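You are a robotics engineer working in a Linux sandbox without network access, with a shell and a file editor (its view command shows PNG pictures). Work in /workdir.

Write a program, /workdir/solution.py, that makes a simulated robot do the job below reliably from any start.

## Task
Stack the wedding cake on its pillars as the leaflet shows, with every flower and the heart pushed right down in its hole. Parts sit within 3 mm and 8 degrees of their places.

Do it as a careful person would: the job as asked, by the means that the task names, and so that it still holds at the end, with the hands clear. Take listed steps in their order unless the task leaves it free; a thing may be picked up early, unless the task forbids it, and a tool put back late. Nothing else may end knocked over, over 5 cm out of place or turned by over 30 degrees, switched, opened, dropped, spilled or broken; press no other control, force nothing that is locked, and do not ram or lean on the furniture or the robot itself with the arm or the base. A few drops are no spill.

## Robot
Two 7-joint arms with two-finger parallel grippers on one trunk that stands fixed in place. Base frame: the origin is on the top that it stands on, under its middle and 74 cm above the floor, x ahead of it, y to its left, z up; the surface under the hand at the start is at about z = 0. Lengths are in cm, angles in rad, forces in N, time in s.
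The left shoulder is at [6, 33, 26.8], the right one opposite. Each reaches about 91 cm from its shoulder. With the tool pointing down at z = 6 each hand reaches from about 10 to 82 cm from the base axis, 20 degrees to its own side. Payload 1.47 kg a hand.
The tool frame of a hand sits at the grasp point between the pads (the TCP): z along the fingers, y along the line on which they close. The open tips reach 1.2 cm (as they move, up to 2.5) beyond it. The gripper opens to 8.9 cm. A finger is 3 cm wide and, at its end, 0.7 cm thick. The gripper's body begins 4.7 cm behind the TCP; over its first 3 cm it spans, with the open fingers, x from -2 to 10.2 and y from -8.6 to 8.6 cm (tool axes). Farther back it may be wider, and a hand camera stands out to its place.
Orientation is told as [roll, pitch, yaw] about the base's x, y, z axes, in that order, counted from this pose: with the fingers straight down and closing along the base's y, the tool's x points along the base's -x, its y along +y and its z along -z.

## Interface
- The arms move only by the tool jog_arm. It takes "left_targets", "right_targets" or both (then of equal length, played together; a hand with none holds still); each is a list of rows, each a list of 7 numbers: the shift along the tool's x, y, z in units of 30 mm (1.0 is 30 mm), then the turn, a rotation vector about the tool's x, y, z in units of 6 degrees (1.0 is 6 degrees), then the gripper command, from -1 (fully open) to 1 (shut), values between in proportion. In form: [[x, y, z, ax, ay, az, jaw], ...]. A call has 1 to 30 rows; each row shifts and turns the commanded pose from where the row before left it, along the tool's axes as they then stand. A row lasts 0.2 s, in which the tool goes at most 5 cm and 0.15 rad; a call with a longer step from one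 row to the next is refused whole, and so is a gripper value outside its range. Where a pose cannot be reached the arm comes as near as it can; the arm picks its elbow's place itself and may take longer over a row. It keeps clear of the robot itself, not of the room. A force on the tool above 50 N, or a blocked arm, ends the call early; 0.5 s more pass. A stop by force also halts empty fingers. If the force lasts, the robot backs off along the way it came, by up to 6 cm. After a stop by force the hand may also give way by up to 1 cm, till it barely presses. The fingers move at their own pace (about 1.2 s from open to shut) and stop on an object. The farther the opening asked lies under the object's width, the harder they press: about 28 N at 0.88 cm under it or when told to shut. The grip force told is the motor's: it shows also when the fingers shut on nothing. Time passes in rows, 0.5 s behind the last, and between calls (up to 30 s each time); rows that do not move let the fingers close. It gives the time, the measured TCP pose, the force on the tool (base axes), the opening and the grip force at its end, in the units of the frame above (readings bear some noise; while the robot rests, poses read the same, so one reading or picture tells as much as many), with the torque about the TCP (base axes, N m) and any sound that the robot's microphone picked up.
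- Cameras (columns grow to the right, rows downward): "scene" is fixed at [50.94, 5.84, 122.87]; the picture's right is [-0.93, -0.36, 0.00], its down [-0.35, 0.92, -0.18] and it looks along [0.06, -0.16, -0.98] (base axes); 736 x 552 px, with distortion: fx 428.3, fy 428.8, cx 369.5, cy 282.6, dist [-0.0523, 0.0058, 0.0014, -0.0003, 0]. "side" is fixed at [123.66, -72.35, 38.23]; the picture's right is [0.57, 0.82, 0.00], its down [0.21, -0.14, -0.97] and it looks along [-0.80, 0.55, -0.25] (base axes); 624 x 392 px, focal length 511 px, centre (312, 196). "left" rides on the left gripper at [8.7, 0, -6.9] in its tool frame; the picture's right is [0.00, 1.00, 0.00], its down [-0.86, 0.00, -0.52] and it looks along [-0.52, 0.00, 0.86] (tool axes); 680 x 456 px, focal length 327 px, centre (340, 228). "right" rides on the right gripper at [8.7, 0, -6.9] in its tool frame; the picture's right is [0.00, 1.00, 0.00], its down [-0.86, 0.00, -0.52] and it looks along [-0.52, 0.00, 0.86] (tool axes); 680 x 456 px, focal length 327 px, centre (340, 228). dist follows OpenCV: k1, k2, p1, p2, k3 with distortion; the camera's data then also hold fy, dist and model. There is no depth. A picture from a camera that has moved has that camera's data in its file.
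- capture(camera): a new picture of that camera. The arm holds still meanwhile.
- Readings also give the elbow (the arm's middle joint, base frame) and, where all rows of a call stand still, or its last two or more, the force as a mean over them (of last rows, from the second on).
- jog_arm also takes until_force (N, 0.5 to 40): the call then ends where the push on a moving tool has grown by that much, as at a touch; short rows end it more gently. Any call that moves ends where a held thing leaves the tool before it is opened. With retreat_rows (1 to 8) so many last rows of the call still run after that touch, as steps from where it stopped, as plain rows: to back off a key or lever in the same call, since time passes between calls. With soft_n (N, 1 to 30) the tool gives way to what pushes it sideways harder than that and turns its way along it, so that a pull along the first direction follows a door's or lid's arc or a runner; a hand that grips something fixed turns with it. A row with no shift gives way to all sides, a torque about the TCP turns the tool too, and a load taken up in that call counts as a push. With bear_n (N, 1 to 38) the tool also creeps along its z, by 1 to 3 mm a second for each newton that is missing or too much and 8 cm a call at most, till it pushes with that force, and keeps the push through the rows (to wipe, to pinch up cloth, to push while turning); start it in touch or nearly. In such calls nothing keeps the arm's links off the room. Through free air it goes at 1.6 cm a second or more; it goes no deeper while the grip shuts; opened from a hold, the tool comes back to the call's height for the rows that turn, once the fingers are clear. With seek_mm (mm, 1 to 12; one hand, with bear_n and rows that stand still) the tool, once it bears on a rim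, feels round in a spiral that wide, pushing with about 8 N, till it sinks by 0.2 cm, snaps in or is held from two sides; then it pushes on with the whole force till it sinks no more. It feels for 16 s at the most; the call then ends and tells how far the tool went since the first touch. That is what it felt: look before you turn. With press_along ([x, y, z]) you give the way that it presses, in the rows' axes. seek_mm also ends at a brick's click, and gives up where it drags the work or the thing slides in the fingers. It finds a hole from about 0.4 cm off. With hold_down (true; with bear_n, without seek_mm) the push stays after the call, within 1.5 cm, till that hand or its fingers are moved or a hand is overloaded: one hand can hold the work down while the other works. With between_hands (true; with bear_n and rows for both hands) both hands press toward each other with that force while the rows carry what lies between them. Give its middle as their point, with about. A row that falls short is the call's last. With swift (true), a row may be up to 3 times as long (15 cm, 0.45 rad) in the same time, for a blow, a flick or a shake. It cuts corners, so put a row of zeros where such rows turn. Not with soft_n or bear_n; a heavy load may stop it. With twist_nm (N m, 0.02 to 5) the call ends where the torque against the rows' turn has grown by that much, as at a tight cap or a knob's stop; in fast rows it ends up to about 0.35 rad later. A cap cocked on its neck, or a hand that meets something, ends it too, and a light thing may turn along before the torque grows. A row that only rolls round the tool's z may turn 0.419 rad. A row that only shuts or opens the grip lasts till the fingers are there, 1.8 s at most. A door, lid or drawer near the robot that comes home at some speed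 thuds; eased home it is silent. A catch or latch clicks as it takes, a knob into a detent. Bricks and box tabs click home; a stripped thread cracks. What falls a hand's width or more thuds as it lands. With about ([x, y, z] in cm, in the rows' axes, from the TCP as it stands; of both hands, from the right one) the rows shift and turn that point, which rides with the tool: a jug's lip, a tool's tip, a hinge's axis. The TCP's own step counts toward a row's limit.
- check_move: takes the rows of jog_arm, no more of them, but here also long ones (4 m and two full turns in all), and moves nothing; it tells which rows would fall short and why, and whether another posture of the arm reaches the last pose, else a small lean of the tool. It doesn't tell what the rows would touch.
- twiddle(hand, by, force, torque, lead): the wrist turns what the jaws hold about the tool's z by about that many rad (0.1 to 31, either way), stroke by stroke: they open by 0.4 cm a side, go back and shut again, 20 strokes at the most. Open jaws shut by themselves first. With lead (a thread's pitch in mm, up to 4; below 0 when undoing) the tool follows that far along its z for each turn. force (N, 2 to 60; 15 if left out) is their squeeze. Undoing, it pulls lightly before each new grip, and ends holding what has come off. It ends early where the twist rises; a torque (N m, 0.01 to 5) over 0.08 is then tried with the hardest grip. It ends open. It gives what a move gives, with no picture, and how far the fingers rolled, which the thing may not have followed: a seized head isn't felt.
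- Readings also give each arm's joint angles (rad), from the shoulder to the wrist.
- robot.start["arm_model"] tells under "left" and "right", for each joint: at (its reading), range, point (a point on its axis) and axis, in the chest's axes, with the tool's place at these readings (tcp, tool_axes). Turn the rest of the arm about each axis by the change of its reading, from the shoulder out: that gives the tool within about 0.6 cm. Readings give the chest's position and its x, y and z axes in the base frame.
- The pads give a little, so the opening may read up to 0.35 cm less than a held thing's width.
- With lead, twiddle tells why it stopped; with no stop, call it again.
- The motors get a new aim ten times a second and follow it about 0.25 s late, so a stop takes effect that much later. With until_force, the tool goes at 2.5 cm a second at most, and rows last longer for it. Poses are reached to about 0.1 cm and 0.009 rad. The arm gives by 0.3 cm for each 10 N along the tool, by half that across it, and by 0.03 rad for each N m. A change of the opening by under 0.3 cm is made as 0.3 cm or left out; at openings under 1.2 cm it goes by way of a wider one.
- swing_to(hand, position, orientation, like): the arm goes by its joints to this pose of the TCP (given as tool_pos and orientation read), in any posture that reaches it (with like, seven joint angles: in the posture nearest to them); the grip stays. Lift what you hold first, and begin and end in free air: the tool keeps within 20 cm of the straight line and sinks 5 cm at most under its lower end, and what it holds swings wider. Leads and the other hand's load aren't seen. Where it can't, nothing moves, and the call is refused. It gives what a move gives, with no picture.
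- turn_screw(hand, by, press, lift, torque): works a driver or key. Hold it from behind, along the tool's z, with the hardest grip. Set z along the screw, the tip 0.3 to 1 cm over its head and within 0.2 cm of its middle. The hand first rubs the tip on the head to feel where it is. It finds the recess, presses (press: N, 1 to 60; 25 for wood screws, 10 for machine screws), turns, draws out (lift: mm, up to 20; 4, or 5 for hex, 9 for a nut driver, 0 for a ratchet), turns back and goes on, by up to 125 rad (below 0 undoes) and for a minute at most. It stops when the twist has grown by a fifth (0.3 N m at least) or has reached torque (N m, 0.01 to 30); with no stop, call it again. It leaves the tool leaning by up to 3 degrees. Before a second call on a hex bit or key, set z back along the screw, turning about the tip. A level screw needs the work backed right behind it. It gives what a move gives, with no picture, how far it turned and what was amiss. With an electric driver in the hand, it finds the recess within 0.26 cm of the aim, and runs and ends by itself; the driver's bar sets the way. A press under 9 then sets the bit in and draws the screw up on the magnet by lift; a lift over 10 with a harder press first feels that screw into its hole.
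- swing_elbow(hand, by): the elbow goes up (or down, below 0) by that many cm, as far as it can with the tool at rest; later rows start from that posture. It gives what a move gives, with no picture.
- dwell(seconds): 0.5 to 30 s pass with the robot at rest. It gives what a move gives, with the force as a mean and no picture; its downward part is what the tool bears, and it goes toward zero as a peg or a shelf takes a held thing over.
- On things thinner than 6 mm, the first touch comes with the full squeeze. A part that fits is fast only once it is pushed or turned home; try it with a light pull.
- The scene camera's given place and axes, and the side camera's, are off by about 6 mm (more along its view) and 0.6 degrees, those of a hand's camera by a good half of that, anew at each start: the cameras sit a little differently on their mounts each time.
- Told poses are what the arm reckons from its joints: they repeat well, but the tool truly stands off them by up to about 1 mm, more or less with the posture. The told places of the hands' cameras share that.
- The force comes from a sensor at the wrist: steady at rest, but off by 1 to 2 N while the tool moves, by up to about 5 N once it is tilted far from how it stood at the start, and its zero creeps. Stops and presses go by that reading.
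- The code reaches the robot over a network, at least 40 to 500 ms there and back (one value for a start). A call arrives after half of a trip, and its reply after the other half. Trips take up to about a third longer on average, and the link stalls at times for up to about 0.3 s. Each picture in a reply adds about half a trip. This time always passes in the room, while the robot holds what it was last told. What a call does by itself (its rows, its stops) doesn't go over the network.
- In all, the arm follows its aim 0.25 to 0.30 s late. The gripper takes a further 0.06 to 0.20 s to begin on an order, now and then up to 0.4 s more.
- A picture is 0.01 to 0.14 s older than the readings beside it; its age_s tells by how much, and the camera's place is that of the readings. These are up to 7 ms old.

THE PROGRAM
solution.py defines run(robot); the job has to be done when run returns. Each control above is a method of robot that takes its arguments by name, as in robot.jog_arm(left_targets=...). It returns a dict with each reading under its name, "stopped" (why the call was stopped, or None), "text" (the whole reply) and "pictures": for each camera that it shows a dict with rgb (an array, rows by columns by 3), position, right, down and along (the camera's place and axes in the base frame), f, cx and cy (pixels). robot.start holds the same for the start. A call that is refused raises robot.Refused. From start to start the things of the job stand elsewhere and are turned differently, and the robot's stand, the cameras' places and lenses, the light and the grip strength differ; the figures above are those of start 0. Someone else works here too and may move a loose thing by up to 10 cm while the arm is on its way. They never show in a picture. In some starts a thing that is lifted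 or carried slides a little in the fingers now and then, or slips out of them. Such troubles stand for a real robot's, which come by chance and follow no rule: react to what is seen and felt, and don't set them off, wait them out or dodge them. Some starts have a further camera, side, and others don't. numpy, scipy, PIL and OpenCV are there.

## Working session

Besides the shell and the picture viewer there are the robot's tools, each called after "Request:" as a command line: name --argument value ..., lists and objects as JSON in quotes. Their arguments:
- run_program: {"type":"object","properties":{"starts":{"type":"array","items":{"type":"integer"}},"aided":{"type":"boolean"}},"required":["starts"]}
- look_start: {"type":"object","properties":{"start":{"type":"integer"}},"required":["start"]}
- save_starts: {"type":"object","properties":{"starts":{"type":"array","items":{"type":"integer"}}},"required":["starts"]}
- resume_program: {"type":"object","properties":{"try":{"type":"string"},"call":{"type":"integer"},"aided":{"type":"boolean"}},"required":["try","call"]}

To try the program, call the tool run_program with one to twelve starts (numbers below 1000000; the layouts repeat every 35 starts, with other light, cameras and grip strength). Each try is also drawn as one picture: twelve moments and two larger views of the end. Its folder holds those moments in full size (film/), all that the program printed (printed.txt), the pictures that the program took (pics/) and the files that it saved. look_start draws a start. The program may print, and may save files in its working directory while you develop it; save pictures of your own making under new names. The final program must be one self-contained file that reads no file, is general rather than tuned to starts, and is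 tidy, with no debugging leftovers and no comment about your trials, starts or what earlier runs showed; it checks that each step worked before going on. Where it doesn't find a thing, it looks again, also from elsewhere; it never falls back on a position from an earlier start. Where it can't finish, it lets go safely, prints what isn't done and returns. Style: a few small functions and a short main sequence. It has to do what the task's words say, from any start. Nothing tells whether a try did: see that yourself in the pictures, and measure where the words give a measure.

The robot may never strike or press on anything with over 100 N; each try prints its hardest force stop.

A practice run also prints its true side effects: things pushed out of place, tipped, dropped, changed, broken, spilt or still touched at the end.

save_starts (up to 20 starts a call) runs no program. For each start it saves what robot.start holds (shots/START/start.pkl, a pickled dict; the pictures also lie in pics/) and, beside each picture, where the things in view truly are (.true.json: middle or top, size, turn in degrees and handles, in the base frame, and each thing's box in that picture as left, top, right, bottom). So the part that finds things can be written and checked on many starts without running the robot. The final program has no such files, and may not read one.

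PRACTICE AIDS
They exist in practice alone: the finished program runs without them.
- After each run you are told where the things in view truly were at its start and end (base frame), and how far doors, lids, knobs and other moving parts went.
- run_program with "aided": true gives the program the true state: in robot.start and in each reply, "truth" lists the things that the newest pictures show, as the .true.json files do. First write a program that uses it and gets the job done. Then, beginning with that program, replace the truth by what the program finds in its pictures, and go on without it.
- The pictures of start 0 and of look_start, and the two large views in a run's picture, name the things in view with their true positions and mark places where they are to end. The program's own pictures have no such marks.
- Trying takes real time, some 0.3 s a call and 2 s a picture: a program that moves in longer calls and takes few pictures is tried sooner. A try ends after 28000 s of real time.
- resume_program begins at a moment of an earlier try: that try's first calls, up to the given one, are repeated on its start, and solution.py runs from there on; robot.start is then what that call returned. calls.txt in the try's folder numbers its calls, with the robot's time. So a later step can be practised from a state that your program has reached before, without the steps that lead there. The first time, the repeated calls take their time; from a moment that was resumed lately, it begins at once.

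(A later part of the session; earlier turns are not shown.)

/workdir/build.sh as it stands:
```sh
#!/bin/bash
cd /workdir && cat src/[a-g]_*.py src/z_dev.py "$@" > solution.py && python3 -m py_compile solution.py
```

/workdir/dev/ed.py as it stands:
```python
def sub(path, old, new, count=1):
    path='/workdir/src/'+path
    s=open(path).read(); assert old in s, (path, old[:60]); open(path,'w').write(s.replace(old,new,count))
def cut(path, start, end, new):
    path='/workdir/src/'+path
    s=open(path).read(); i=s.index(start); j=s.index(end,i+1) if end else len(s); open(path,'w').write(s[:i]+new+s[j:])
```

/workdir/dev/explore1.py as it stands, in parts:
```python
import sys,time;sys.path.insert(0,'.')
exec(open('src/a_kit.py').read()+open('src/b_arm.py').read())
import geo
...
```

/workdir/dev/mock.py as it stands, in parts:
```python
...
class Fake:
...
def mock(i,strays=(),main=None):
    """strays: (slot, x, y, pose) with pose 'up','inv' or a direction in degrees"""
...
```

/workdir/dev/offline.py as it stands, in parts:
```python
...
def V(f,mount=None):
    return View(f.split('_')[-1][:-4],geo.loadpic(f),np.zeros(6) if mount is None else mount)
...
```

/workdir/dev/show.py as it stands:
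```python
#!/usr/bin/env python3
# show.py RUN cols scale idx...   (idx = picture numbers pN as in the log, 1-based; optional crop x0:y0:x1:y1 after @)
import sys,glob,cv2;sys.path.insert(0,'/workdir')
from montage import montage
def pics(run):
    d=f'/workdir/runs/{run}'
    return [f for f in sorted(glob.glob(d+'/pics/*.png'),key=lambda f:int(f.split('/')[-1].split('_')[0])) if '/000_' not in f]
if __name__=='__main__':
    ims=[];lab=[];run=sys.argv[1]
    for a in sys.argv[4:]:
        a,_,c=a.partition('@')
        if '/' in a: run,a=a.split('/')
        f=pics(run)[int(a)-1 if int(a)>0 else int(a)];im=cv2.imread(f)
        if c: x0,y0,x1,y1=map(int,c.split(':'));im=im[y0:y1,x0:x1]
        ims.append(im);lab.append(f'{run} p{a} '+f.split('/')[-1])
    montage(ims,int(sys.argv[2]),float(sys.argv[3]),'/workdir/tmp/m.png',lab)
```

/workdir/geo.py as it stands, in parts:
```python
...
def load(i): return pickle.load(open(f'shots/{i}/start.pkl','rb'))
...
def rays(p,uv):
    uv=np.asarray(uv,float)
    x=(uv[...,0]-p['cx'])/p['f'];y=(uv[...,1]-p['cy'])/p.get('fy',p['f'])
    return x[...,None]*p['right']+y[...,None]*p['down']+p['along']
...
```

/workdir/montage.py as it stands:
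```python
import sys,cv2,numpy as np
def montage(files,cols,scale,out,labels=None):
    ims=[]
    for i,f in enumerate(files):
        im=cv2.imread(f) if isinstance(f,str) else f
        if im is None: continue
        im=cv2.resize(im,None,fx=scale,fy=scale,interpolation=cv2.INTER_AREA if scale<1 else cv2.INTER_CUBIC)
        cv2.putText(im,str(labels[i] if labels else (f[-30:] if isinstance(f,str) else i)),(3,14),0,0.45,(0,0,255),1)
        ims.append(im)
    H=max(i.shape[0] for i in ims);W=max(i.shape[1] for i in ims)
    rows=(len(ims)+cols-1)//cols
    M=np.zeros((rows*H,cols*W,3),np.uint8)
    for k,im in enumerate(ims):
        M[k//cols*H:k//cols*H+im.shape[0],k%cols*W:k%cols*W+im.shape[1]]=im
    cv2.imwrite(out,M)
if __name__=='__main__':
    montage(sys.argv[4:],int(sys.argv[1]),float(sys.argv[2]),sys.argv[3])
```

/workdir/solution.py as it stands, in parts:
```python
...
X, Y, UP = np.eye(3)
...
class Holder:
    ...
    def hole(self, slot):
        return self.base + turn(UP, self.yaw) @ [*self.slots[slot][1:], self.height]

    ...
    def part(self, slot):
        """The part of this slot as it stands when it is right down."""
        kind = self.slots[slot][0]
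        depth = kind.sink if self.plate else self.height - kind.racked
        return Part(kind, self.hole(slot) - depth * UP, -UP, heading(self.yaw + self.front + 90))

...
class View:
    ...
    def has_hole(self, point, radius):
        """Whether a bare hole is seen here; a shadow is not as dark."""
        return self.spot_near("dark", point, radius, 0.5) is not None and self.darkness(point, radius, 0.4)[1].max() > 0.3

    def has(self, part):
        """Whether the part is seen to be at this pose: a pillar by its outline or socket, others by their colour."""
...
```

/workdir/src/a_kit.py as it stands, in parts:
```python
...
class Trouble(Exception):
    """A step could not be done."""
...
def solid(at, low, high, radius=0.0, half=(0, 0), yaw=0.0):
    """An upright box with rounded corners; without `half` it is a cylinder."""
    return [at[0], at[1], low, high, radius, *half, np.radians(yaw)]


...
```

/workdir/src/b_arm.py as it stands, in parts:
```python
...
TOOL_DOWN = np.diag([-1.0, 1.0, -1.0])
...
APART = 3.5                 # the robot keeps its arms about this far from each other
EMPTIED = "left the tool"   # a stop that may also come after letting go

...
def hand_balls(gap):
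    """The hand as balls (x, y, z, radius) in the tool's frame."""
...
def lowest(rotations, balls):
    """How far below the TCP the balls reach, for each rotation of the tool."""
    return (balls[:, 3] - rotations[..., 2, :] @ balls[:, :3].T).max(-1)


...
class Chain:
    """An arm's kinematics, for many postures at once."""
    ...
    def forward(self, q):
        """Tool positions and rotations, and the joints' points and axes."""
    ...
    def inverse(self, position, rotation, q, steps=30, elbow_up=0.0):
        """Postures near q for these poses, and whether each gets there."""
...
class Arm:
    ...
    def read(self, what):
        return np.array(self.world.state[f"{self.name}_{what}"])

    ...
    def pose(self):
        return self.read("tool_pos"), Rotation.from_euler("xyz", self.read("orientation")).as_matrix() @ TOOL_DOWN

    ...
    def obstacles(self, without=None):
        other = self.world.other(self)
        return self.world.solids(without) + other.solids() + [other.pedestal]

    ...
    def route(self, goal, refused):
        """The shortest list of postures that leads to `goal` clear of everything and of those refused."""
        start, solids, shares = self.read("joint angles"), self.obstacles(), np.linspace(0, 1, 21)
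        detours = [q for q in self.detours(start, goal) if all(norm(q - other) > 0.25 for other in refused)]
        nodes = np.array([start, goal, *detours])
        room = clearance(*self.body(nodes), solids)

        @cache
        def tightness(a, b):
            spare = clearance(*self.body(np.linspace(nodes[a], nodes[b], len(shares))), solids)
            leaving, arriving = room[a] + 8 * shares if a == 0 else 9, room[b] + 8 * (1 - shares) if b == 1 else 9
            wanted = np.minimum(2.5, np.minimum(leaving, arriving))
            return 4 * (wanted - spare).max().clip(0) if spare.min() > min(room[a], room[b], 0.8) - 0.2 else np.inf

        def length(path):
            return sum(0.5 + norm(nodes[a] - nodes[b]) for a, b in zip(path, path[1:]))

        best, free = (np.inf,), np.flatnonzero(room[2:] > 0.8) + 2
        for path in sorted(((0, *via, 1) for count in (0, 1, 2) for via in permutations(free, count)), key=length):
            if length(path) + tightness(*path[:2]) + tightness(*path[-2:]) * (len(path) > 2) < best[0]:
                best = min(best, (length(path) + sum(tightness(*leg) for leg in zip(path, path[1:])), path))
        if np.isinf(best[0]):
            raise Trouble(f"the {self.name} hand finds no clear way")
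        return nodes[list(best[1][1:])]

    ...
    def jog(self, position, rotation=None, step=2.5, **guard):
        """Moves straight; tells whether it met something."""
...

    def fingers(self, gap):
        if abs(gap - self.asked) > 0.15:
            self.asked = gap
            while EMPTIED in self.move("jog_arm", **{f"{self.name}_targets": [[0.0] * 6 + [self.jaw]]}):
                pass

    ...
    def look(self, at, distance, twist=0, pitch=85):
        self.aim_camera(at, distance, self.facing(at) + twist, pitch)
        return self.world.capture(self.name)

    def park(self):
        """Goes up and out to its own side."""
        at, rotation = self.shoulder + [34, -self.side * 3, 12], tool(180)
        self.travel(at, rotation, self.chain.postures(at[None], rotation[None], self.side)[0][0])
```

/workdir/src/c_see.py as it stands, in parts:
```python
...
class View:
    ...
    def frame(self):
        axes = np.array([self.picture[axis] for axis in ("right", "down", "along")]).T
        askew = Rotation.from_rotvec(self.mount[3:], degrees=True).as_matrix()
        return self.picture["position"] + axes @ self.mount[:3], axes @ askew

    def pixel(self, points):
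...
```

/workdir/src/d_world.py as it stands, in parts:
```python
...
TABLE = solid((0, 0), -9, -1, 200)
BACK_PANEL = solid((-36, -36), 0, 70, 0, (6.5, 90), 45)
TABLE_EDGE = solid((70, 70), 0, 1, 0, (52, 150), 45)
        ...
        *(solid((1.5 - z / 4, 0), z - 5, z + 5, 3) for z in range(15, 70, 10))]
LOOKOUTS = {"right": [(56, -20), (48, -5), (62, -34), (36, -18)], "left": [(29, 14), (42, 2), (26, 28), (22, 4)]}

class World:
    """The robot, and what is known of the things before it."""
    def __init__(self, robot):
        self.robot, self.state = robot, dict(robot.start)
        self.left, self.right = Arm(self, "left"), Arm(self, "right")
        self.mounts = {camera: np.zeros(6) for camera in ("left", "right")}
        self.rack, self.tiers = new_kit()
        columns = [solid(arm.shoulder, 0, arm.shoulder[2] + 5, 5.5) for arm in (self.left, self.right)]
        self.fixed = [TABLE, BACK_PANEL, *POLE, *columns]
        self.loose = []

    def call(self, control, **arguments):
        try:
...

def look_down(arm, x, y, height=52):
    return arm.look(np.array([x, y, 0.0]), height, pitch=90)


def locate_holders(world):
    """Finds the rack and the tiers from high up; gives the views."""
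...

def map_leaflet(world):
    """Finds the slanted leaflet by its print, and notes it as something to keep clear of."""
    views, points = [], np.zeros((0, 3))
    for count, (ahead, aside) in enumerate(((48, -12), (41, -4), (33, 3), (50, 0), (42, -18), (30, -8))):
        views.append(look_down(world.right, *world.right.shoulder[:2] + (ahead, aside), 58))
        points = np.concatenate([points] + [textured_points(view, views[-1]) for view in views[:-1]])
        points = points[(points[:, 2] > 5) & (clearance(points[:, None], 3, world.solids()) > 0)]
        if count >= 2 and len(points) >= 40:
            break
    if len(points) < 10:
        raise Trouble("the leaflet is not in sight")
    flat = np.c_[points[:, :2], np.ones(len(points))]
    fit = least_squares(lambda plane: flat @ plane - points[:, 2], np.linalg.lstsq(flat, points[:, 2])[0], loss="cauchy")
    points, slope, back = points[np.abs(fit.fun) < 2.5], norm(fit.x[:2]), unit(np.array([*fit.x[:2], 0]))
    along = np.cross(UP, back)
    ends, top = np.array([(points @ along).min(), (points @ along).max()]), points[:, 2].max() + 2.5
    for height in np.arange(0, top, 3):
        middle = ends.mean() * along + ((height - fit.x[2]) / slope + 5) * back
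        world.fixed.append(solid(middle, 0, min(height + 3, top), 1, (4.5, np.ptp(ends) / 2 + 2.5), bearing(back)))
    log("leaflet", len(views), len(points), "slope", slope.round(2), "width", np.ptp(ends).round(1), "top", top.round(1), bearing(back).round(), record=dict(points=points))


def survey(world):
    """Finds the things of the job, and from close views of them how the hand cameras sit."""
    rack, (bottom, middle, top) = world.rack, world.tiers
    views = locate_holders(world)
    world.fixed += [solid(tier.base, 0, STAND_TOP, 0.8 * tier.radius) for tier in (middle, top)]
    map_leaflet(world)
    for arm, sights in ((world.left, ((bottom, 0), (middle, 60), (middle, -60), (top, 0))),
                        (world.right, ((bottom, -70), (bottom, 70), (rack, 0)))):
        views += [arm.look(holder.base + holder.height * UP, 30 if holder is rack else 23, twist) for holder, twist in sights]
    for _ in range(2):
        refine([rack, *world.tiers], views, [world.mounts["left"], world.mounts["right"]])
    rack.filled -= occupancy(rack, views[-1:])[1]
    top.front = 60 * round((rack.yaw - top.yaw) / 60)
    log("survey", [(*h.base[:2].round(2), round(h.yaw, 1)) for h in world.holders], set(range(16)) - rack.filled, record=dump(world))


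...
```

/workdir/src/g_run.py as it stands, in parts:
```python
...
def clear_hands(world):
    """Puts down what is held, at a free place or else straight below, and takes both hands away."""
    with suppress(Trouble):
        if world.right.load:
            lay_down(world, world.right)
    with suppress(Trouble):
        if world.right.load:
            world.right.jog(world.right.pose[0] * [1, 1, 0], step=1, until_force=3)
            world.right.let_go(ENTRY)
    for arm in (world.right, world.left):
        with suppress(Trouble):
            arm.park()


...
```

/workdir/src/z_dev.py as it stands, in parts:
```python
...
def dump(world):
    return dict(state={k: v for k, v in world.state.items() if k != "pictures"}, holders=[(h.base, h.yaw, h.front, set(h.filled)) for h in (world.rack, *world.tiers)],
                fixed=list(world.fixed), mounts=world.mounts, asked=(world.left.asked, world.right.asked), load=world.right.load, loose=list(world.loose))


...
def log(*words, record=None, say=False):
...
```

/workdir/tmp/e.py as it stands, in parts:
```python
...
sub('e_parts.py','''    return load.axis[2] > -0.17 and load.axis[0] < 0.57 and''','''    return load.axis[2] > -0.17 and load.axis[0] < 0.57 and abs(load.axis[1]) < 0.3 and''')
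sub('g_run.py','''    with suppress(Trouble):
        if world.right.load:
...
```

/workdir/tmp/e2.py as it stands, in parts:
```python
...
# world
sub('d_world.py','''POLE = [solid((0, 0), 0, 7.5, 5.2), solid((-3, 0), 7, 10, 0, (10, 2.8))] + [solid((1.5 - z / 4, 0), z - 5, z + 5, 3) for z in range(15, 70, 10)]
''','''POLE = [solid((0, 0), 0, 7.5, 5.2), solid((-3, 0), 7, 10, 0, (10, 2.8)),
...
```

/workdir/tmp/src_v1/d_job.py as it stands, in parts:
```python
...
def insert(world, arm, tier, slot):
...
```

View /workdir/tmp/m.png

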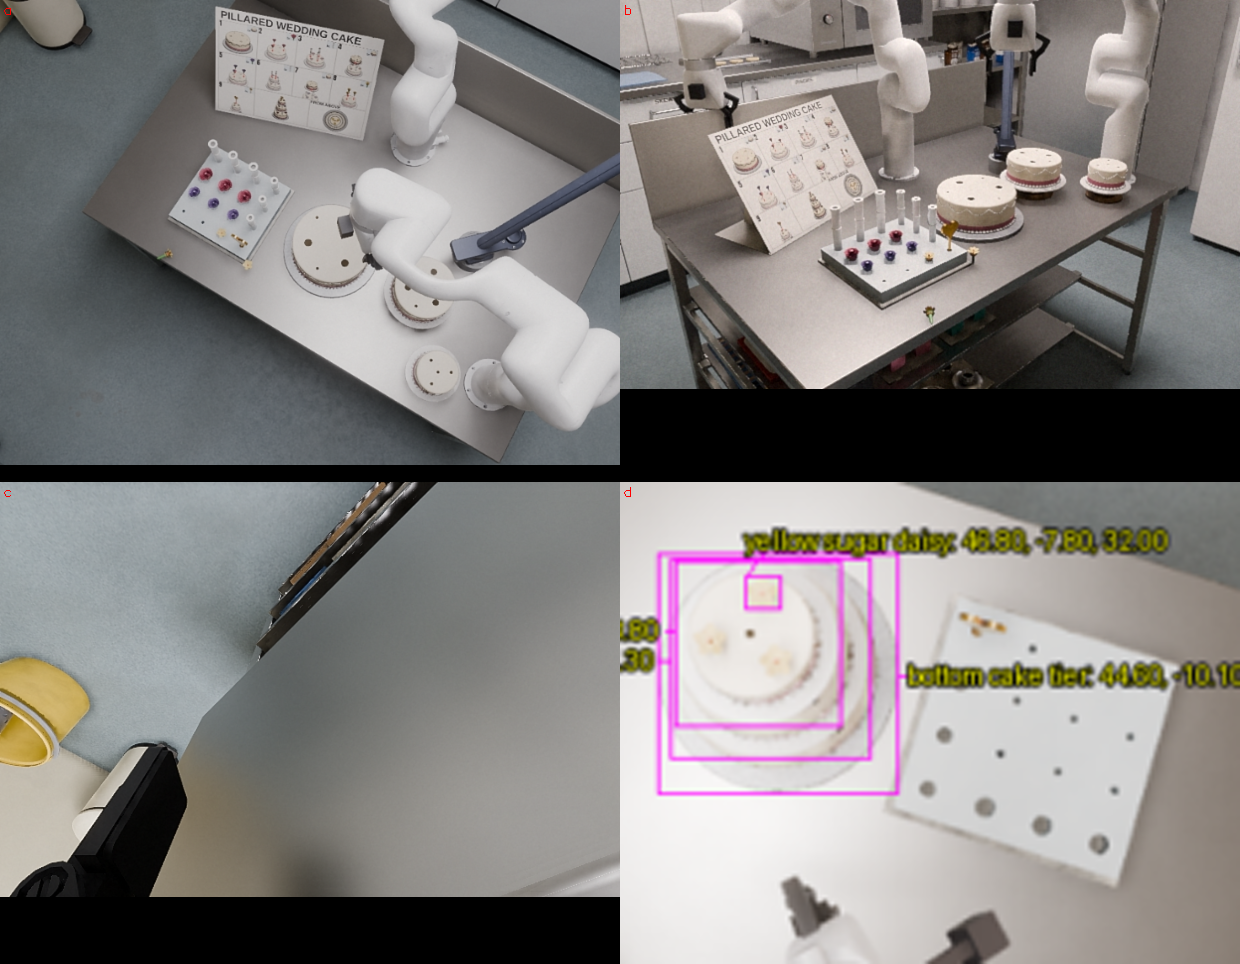

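Request:
save_starts --starts '[100021,110031,120041,130051,140061,150071,160081,170091,180101,190111,200121,210131,220141,230151,240161,250171,260181,270191,280201,290211]'

```text
shots/100021: start.pkl, pics/000_scene.true.json, pics/000_right.true.json, pics/000_left.true.json, pics/000_side.true.json
shots/110031: start.pkl, pics/000_scene.true.json, pics/000_right.true.json, pics/000_left.true.json, pics/000_side.true.json
shots/120041: start.pkl, pics/000_scene.true.json, pics/000_right.true.json, pics/000_left.true.json, pics/000_side.true.json
shots/130051: start.pkl, pics/000_scene.true.json, pics/000_right.true.json, pics/000_left.true.json, pics/000_side.true.json
shots/140061: start.pkl, pics/000_scene.true.json, pics/000_right.true.json, pics/000_left.true.json, pics/000_side.true.json
shots/150071: start.pkl, pics/000_scene.true.json, pics/000_right.true.json, pics/000_left.true.json, pics/000_side.true.json
shots/160081: start.pkl, pics/000_scene.true.json, pics/000_right.true.json, pics/000_left.true.json, pics/000_side.true.json
shots/170091: start.pkl, pics/000_scene.true.json, pics/000_right.true.json, pics/000_left.true.json, pics/000_side.true.json
shots/180101: start.pkl, pics/000_scene.true.json, pics/000_right.true.json, pics/000_left.true.json, pics/000_side.true.json
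shots/190111: start.pkl, pics/000_scene.true.json, pics/000_right.true.json, pics/000_left.true.json, pics/000_side.true.json
shots/200121: start.pkl, pics/000_scene.true.json, pics/000_right.true.json, pics/000_left.true.json, pics/000_side.true.json
shots/210131: start.pkl, pics/000_scene.true.json, pics/000_right.true.json, pics/000_left.true.json, pics/000_side.true.json
shots/220141: start.pkl, pics/000_scene.true.json, pics/000_right.true.json, pics/000_left.true.json, pics/000_side.true.json
shots/230151: start.pkl, pics/000_scene.true.json, pics/000_right.true.json, pics/000_left.true.json, pics/000_side.true.json
shots/240161: start.pkl, pics/000_scene.true.json, pics/000_right.true.json, pics/000_left.true.json, pics/000_side.true.json
shots/250171: start.pkl, pics/000_scene.true.json, pics/000_right.true.json, pics/000_left.true.json, pics/000_side.true.json
shots/260181: start.pkl, pics/000_scene.true.json, pics/000_right.true.json, pics/000_left.true.json, pics/000_side.true.json
shots/270191: start.pkl, pics/000_scene.true.json, pics/000_right.true.json, pics/000_left.true.json, pics/000_side.true.json
shots/280201: start.pkl, pics/000_scene.true.json, pics/000_right.true.json, pics/000_left.true.json, pics/000_side.true.json
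shots/290211: start.pkl, pics/000_scene.true.json, pics/000_right.true.json, pics/000_left.true.json, pics/000_side.true.json
```

Request:
save_starts --starts '[350021,385021,420021,455021,490021,525021,560021,595021,630021,665021,350010,385016,420018,455029,490031,525010,560016,595018,630029,665031]'

```text
shots/350021: start.pkl, pics/000_scene.true.json, pics/000_right.true.json, pics/000_left.true.json, pics/000_side.true.json
shots/385021: start.pkl, pics/000_scene.true.json, pics/000_right.true.json, pics/000_left.true.json, pics/000_side.true.json
shots/420021: start.pkl, pics/000_scene.true.json, pics/000_right.true.json, pics/000_left.true.json, pics/000_side.true.json
shots/455021: start.pkl, pics/000_scene.true.json, pics/000_right.true.json, pics/000_left.true.json, pics/000_side.true.json
shots/490021: start.pkl, pics/000_scene.true.json, pics/000_right.true.json, pics/000_left.true.json, pics/000_side.true.json
shots/525021: start.pkl, pics/000_scene.true.json, pics/000_right.true.json, pics/000_left.true.json, pics/000_side.true.json
shots/560021: start.pkl, pics/000_scene.true.json, pics/000_right.true.json, pics/000_left.true.json, pics/000_side.true.json
shots/595021: start.pkl, pics/000_scene.true.json, pics/000_right.true.json, pics/000_left.true.json, pics/000_side.true.json
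shots/630021: start.pkl, pics/000_scene.true.json, pics/000_right.true.json, pics/000_left.true.json, pics/000_side.true.json
shots/665021: start.pkl, pics/000_scene.true.json, pics/000_right.true.json, pics/000_left.true.json, pics/000_side.true.json
shots/350010: start.pkl, pics/000_scene.true.json, pics/000_right.true.json, pics/000_left.true.json, pics/000_side.true.json
shots/385016: start.pkl, pics/000_scene.true.json, pics/000_right.true.json, pics/000_left.true.json, pics/000_side.true.json
shots/420018: start.pkl, pics/000_scene.true.json, pics/000_right.true.json, pics/000_left.true.json, pics/000_side.true.json
shots/455029: start.pkl, pics/000_scene.true.json, pics/000_right.true.json, pics/000_left.true.json, pics/000_side.true.json
shots/490031: start.pkl, pics/000_scene.true.json, pics/000_right.true.json, pics/000_left.true.json, pics/000_side.true.json
shots/525010: start.pkl, pics/000_scene.true.json, pics/000_right.true.json, pics/000_left.true.json, pics/000_side.true.json
shots/560016: start.pkl, pics/000_scene.true.json, pics/000_right.true.json, pics/000_left.true.json, pics/000_side.true.json
shots/595018: start.pkl, pics/000_scene.true.json, pics/000_right.true.json, pics/000_left.true.json, pics/000_side.true.json
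shots/630029: start.pkl, pics/000_scene.true.json, pics/000_right.true.json, pics/000_left.true.json, pics/000_side.true.json
shots/665031: start.pkl, pics/000_scene.true.json, pics/000_right.true.json, pics/000_left.true.json, pics/000_side.true.json
```

```bash
cd /workdir && python3 - <<'E'
import sys,os,numpy as np;sys.path.insert(0,'/workdir')
import geo
R=[]
for i in sorted(int(x) for x in os.listdir('shots') if x.isdigit()):
    s=geo.load(i);R.append((i,np.array(s['left_tool_pos']),np.array(s['right_tool_pos']),np.array(s['left_joint angles']),np.array(s['right_joint angles']),np.r_[s['left_orientation'],s['right_orientation']],s['arm_model']['right']['point'][0],s['chest position']))
print(len(R))
for k,n in((1,'left'),(2,'right')):
    P=np.array([r[k] for r in R]);print(n,np.percentile(P,[0,5,50,95,100],axis=0).round(1).tolist())
    for r in R:
        if r[k][2]<29 or abs(r[k][1])>50 or r[k][0]<24: print('  ',r[0],r[0]%35,r[k].round(1),r[k+2].round(2))
print(np.abs([r[5] for r in R]).max(0),np.ptp([r[6] for r in R],axis=0),np.ptp([r[7] for r in R],axis=0))
E
```

```text
82
left [[31.8, -5.4, 27.3], [31.9, -3.0, 28.0], [46.2, 0.9, 32.9], [51.2, 4.0, 38.1], [54.8, 5.3, 38.2]]
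   5 5 [38.9  4.2 28. ] [ 0.62 -0.14  0.09  2.04  0.01  1.24 -2.43]
   16 16 [54.8  3.3 28. ] [ 0.08  0.38  0.58  1.47 -0.21  1.36 -2.46]
   20 20 [46.3 -0.1 28.2] [ 0.52  0.15  0.18  1.71 -0.03  1.29 -2.43]
   24 24 [39.   3.6 27.8] [ 0.66 -0.12  0.06  2.02  0.01  1.24 -2.42]
   100021 26 [46.2 -2.7 27.3] [ 0.6   0.21  0.14  1.66 -0.03  1.28 -2.4 ]
   230151 26 [46.3 -0.1 27.7] [ 0.49  0.15  0.21  1.72 -0.03  1.27 -2.43]
   350021 21 [46.3 -0.1 27.6] [ 0.39  0.16  0.32  1.72 -0.05  1.27 -2.42]
   455021 21 [39. -4. 28.] [ 0.77  0.06  0.07  1.82 -0.    1.26 -2.3 ]
right [[25.9, -80.6, 21.5], [33.5, -49.9, 27.6], [40.2, -38.5, 31.9], [54.9, -29.2, 36.4], [66.5, -28.5, 37.1]]
   17 17 [ 43.4 -34.   28.5] [ 1.36 -0.86 -0.99  2.18 -0.69  1.55 -2.54]
   19 19 [ 42.9 -41.9  28.9] [-1.11 -0.47  0.72  2.19  0.31  1.33  2.62]
   27 27 [ 42.2 -48.2  27.5] [-1.21 -0.39  0.7   2.19  0.26  1.26  2.52]
   32 32 [ 44.4 -39.8  28. ] [-1.06 -0.42  0.75  2.18  0.3   1.29  2.7 ]
   130051 26 [ 38.8 -36.7  28.8] [-0.95 -0.67  0.64  2.33  0.38  1.39  2.65]
   210131 26 [ 43.6 -46.9  27.7] [-1.24 -0.38  0.77  2.16  0.27  1.27  2.55]
   220141 26 [ 40.1 -36.2  28.2] [-0.94 -0.62  0.67  2.31  0.38  1.36  2.69]
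   270191 26 [ 43.6 -46.1  27.9] [-1.21 -0.39  0.76  2.16  0.27  1.28  2.57]
   350010 10 [ 41.4 -51.7  28.2] [-1.15 -0.32  0.58  2.15  0.18  1.26  2.5 ]
   350021 21 [ 55.  -33.   27.6] [ 1.81 -0.63 -1.47  1.82 -0.63  1.43 -2.67]
   420021 21 [ 66.5 -33.   21.6] [-0.55  0.59  0.76  1.42 -0.41  1.29 -2.9 ]
   455021 21 [ 43.4 -32.9  27.9] [ 1.04 -0.58 -0.84  2.22 -0.43  1.35 -2.75]
   490031 31 [ 43.8 -39.9  28.7] [-1.06 -0.45  0.74  2.18  0.31  1.31  2.69]
   560016 16 [ 40.8 -52.4  27.6] [-1.17 -0.32  0.58  2.17  0.19  1.25  2.47]
   560021 21 [ 66.5 -33.   21.6] [ 0.6   0.63 -0.85  1.42  0.47  1.31  2.87]
   665031 31 [ 39.9 -50.1  29.7] [-1.08 -0.39  0.52  2.18  0.2   1.32  2.49]
   961506 21 [ 25.9 -80.6  21.5] [-0.86  0.18 -0.34  1.88  0.06  1.1   1.93]
[0.006 0.002 0.007 0.005 0.004 0.005] [0. 0. 0.] [0.05 0.05 0.05]
```

```bash
cd /workdir && ./build.sh && cat > tmp/r5.py <<'E'
exec(open('/workdir/dev/offline.py').read())
v=V('shots/961506/pics/000_side.png');o=v.frame[0]
def at_z(px,z): r=v.rays(np.array([px],float))[0];return o+r*(z-o[2])/r[2]
def above(px,p):
    r=v.rays(np.array([px],float))[0];t=(p-o)[:2]@r[:2]/(r[:2]@r[:2]);return o+t*r
b=at_z((37,223),0);print('panel foot',b.round(1),b[:2].sum().round(1),'top',above((10,126),b).round(1))
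# leaflet tops seen in the logged runs
print(sorted(float(l.split('top ')[1].split()[0]) for f in glob.glob('runs/02[4-7]*/log.txt') for l in open(f) if ' leaflet ' in l))
for i in (961506,420021,560021,16,350021,27,0):
    s=geo.load(i);out=[]
    for n in('left','right'):
        c=Chain(s,n);c.low[3]=.05;c.low[6],c.high[6]=-3,3;c.high[0]=3;q=np.array([s[n+'_joint angles']]);p=np.array(s[n+'_tool_pos'])
        for z in np.arange(p[2],46,1.):
            q2,ok=c.inverse(np.array([[*p[:2],z]]),TOOL_DOWN[None],q,10)
            if not ok[0] or q2[0,3]<.35: break
            q=q2
        out.append(round(z))
    print(i,out)
E
python3 tmp/r5.py
```

```text
panel foot [ 41.9 -92.5   0. ] -50.6 top [ 42.3 -93.2  25.9]
[27.6, 27.8, 27.9, 28.1, 28.2, 28.3, 28.4, 28.5, 28.5, 28.5, 28.6, 28.7, 28.7, 28.9, 28.9, 29.0, 29.0, 29.1, 29.2, 29.3, 29.6, 29.8, 30.2, 31.8]
961506 [45, 46]
420021 [45, 40]
560021 [45, 40]
16 [45, 46]
350021 [46, 46]
27 [45, 45]
0 [45, 46]
```

```bash
cd /workdir && cat > tmp/r6.py <<'E'
exec(open('/workdir/dev/offline.py').read())
ims=[];lab=[]
for i,cam in ((961506,'scene'),(0,'scene'),(961506,'side'),(10,'scene')):
    v=V(f'shots/{i}/pics/000_{cam}.png');im=np.ascontiguousarray(v.picture['rgb'][...,::-1]).copy()
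    for s,z,col in ((-62.8,0,(0,0,255)),(-50,0,(0,255,0)),(-43,0,(255,128,0)),(-50,26,(0,255,255))):
        x=np.linspace(-45,45,40);P=np.c_[x,s-x,0*x+z]
        for u in v.pixel(P): cv2.circle(im,tuple(np.round(u).astype(int)),1,col,-1)
    im=im[:330] if cam=='scene' else cv2.resize(im[40:260,:300],None,fx=2,fy=2)[:330]
    ims.append(im);lab.append(f'{i} {cam}')
montage(ims,2,1,'/workdir/tmp/m.png',lab)
E
python3 tmp/r6.py
```

```text
(no output)
```

View /workdir/tmp/m.png

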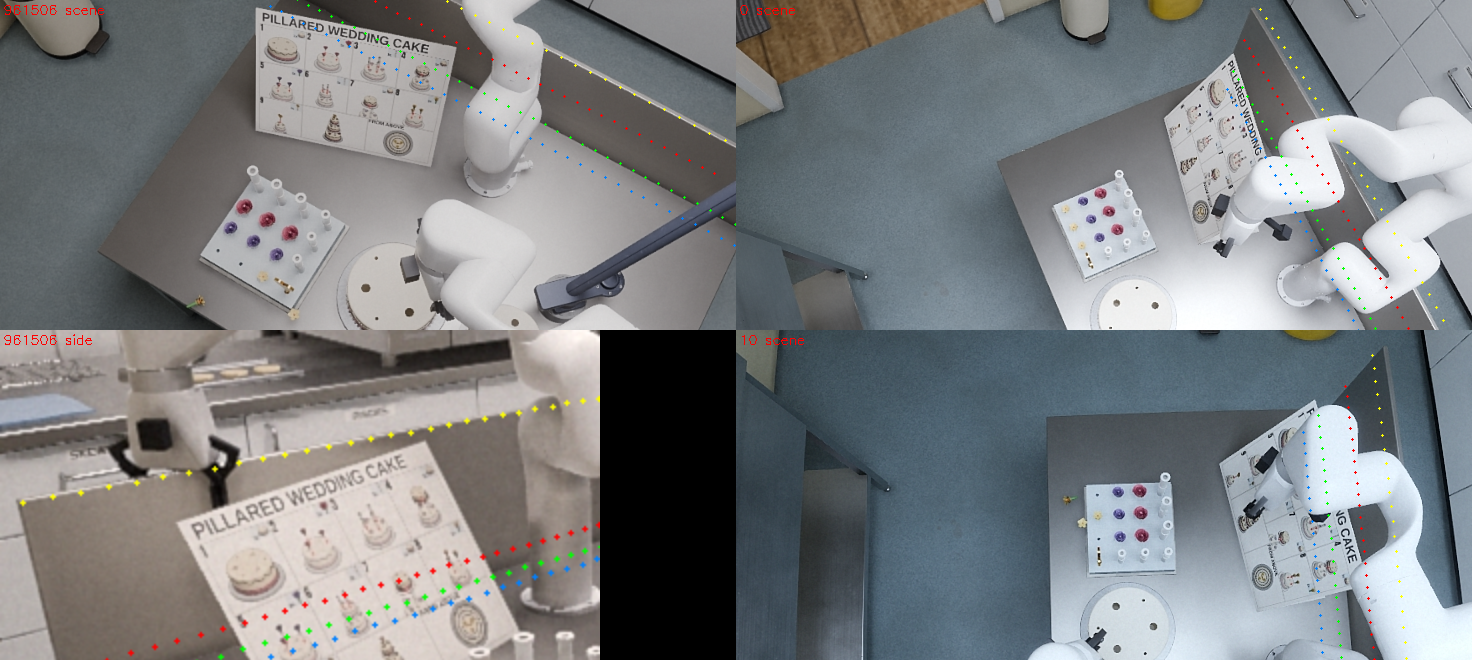

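```bash
cd /workdir && python3 - <<'E'
import sys;sys.path.insert(0,'dev')
from ed import sub,cut
sub('d_world.py','BACK_PANEL = solid((-36, -36), 0, 70, 0, (6.5, 90), 45)','BACK_PANEL = solid((-23.5, -23.5), 0, 27, 0, (4, 90), 45)')
sub('d_world.py','LOOKOUTS = {','TALLEST = 29    # nothing on the table is higher than this at the start\nLOOKOUTS = {')
sub('d_world.py','''        self.loose = []

''','''        self.unseen = [solid((0, 0), 0, TALLEST, 200)]
        self.loose = []

''')
sub('d_world.py','''def look_down(''','''def lift_hands(world):
    """Takes both hands straight up, out from between whatever they start beside."""
    for arm in (world.right, world.left):
        position = arm.pose[0]
        if position[2] < TALLEST + 6:
            arm.jog(np.array([*position[:2], TALLEST + 7]), until_force=8)
        if arm.pose[0][2] < TALLEST + 2:
            raise Trouble(f"the {arm.name} hand cannot rise from where it stands")


def look_down(''')
sub('d_world.py','''    views = locate_holders(world)
''','''    lift_hands(world)
    views = locate_holders(world)
''')
sub('d_world.py','''    map_leaflet(world)
    for arm, sights''','''    map_leaflet(world)
    world.unseen.clear()
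    for arm, sights''')
sub('b_arm.py','''        start, solids, shares = self.read("joint angles"), self.obstacles(), np.linspace(0, 1, 21)''','''        start, solids, shares = self.read("joint angles"), self.obstacles() + self.world.unseen, np.linspace(0, 1, 21)''')
E
./build.sh && cat > tmp/q8.py <<'E'
import sys
exec(open('/workdir/dev/mock.py').read().split("if __name__")[0])
_sw=Fake.swing_to
def sw(s,hand,**k):
    q0=s.q[hand].copy();r=_sw(s,hand,**k);c=s.ch[hand];P,R,_,_=c.forward(np.linspace(q0,s.q[hand],15))
    if s.early: s.low=min(s.low,(P[:,2]-lowest(R,hand_balls(8.87))).min());s.n+=1
    return r
Fake.swing_to=sw
def first(r):
    r.early=True;r.low=99;r.n=0;w=World(r);lift_hands(w);locate_holders(w);map_leaflet(w)
o=[]
for i in sorted(int(x) for x in os.listdir('shots') if x.isdigit())[int(sys.argv[1])::2]:
    globals()['layout']=lambda i:[(np.array([47,-6.]),135),(np.array([23,7.]),135),(np.array([24,28.]),135)]
    lines,r,t=mock(i,main=first)
    bad=[l[-200:] for l in lines if 'CRASH' in l]
    o.append(round(r.low,1))
    if bad or r.notes or r.low<32 or r.n>5: print(i,round(r.low,1),r.n,r.notes[:2],bad,flush=True)
print(len(o),min(o))
E
export OMP_NUM_THREADS=1 OPENBLAS_NUM_THREADS=1; time (python3 tmp/q8.py 0 & python3 tmp/q8.py 1; wait)
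```

```text
29 34.7 6 [] []
140061 34.4 6 [] []
595021 32.0 6 [] []
41 32.0
595018 34.8 6 [] []
41 34.1
real	0m52.621s
user	1m38.675s
sys	0m1.834s
```

```bash
cd /workdir && python3 - <<'E'
import sys;sys.path.insert(0,'dev')
from ed import sub,cut
cut('d_world.py','def lift_hands(','def look_down(','')
sub('d_world.py','TALLEST = 29    # nothing on the table is higher than this at the start\n','')
sub('b_arm.py','EMPTIED = ','TALLEST = 29                # nothing on the table is higher than this before the cake is stacked\nEMPTIED = ')
sub('d_world.py','''    lift_hands(world)
''','''    for arm in (world.right, world.left):
        arm.lift()
''')
sub('b_arm.py','''    def fingers(self, gap):''','''    def lift(self):
        """Goes straight up, out from between whatever it stands beside."""
        position = self.pose[0]
        if position[2] < TALLEST + 6 and self.jog(np.array([*position[:2], TALLEST + 7]), until_force=8):
            raise Trouble(f"the {self.name} hand meets something on its way up")

    def fingers(self, gap):''')
sub('g_run.py','''            arm.park()''','''            arm.lift()
            arm.park()''')
E
sed -i 's/lift_hands(w);/w.right.lift();w.left.lift();/' tmp/q8.py
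./build.sh && cat >> solution.py <<'E'


def run(robot):
    world = World(robot)
    try:
        survey(world)
        rack = world.rack
        for distance, twist, pitch in ((30, -40, 85), (30, 40, 85), (36, 70, 85), (30, 0, 60), (30, 90, 60), (30, -90, 60)):
            with suppress(Trouble):
                view = world.right.look(rack.base + rack.height * UP, distance, twist, pitch)
                log("rackview", view.has(rack.part(12)), view.has_hole(rack.hole(12), 0.35), record=dump(world))
        print(sorted(set(range(16)) - rack.filled))
    except Trouble as trouble:
        print(trouble)
    clear_hands(world)
E
python3 -c "exec(open('solution.py').read())"
```

```text
(no output)
```

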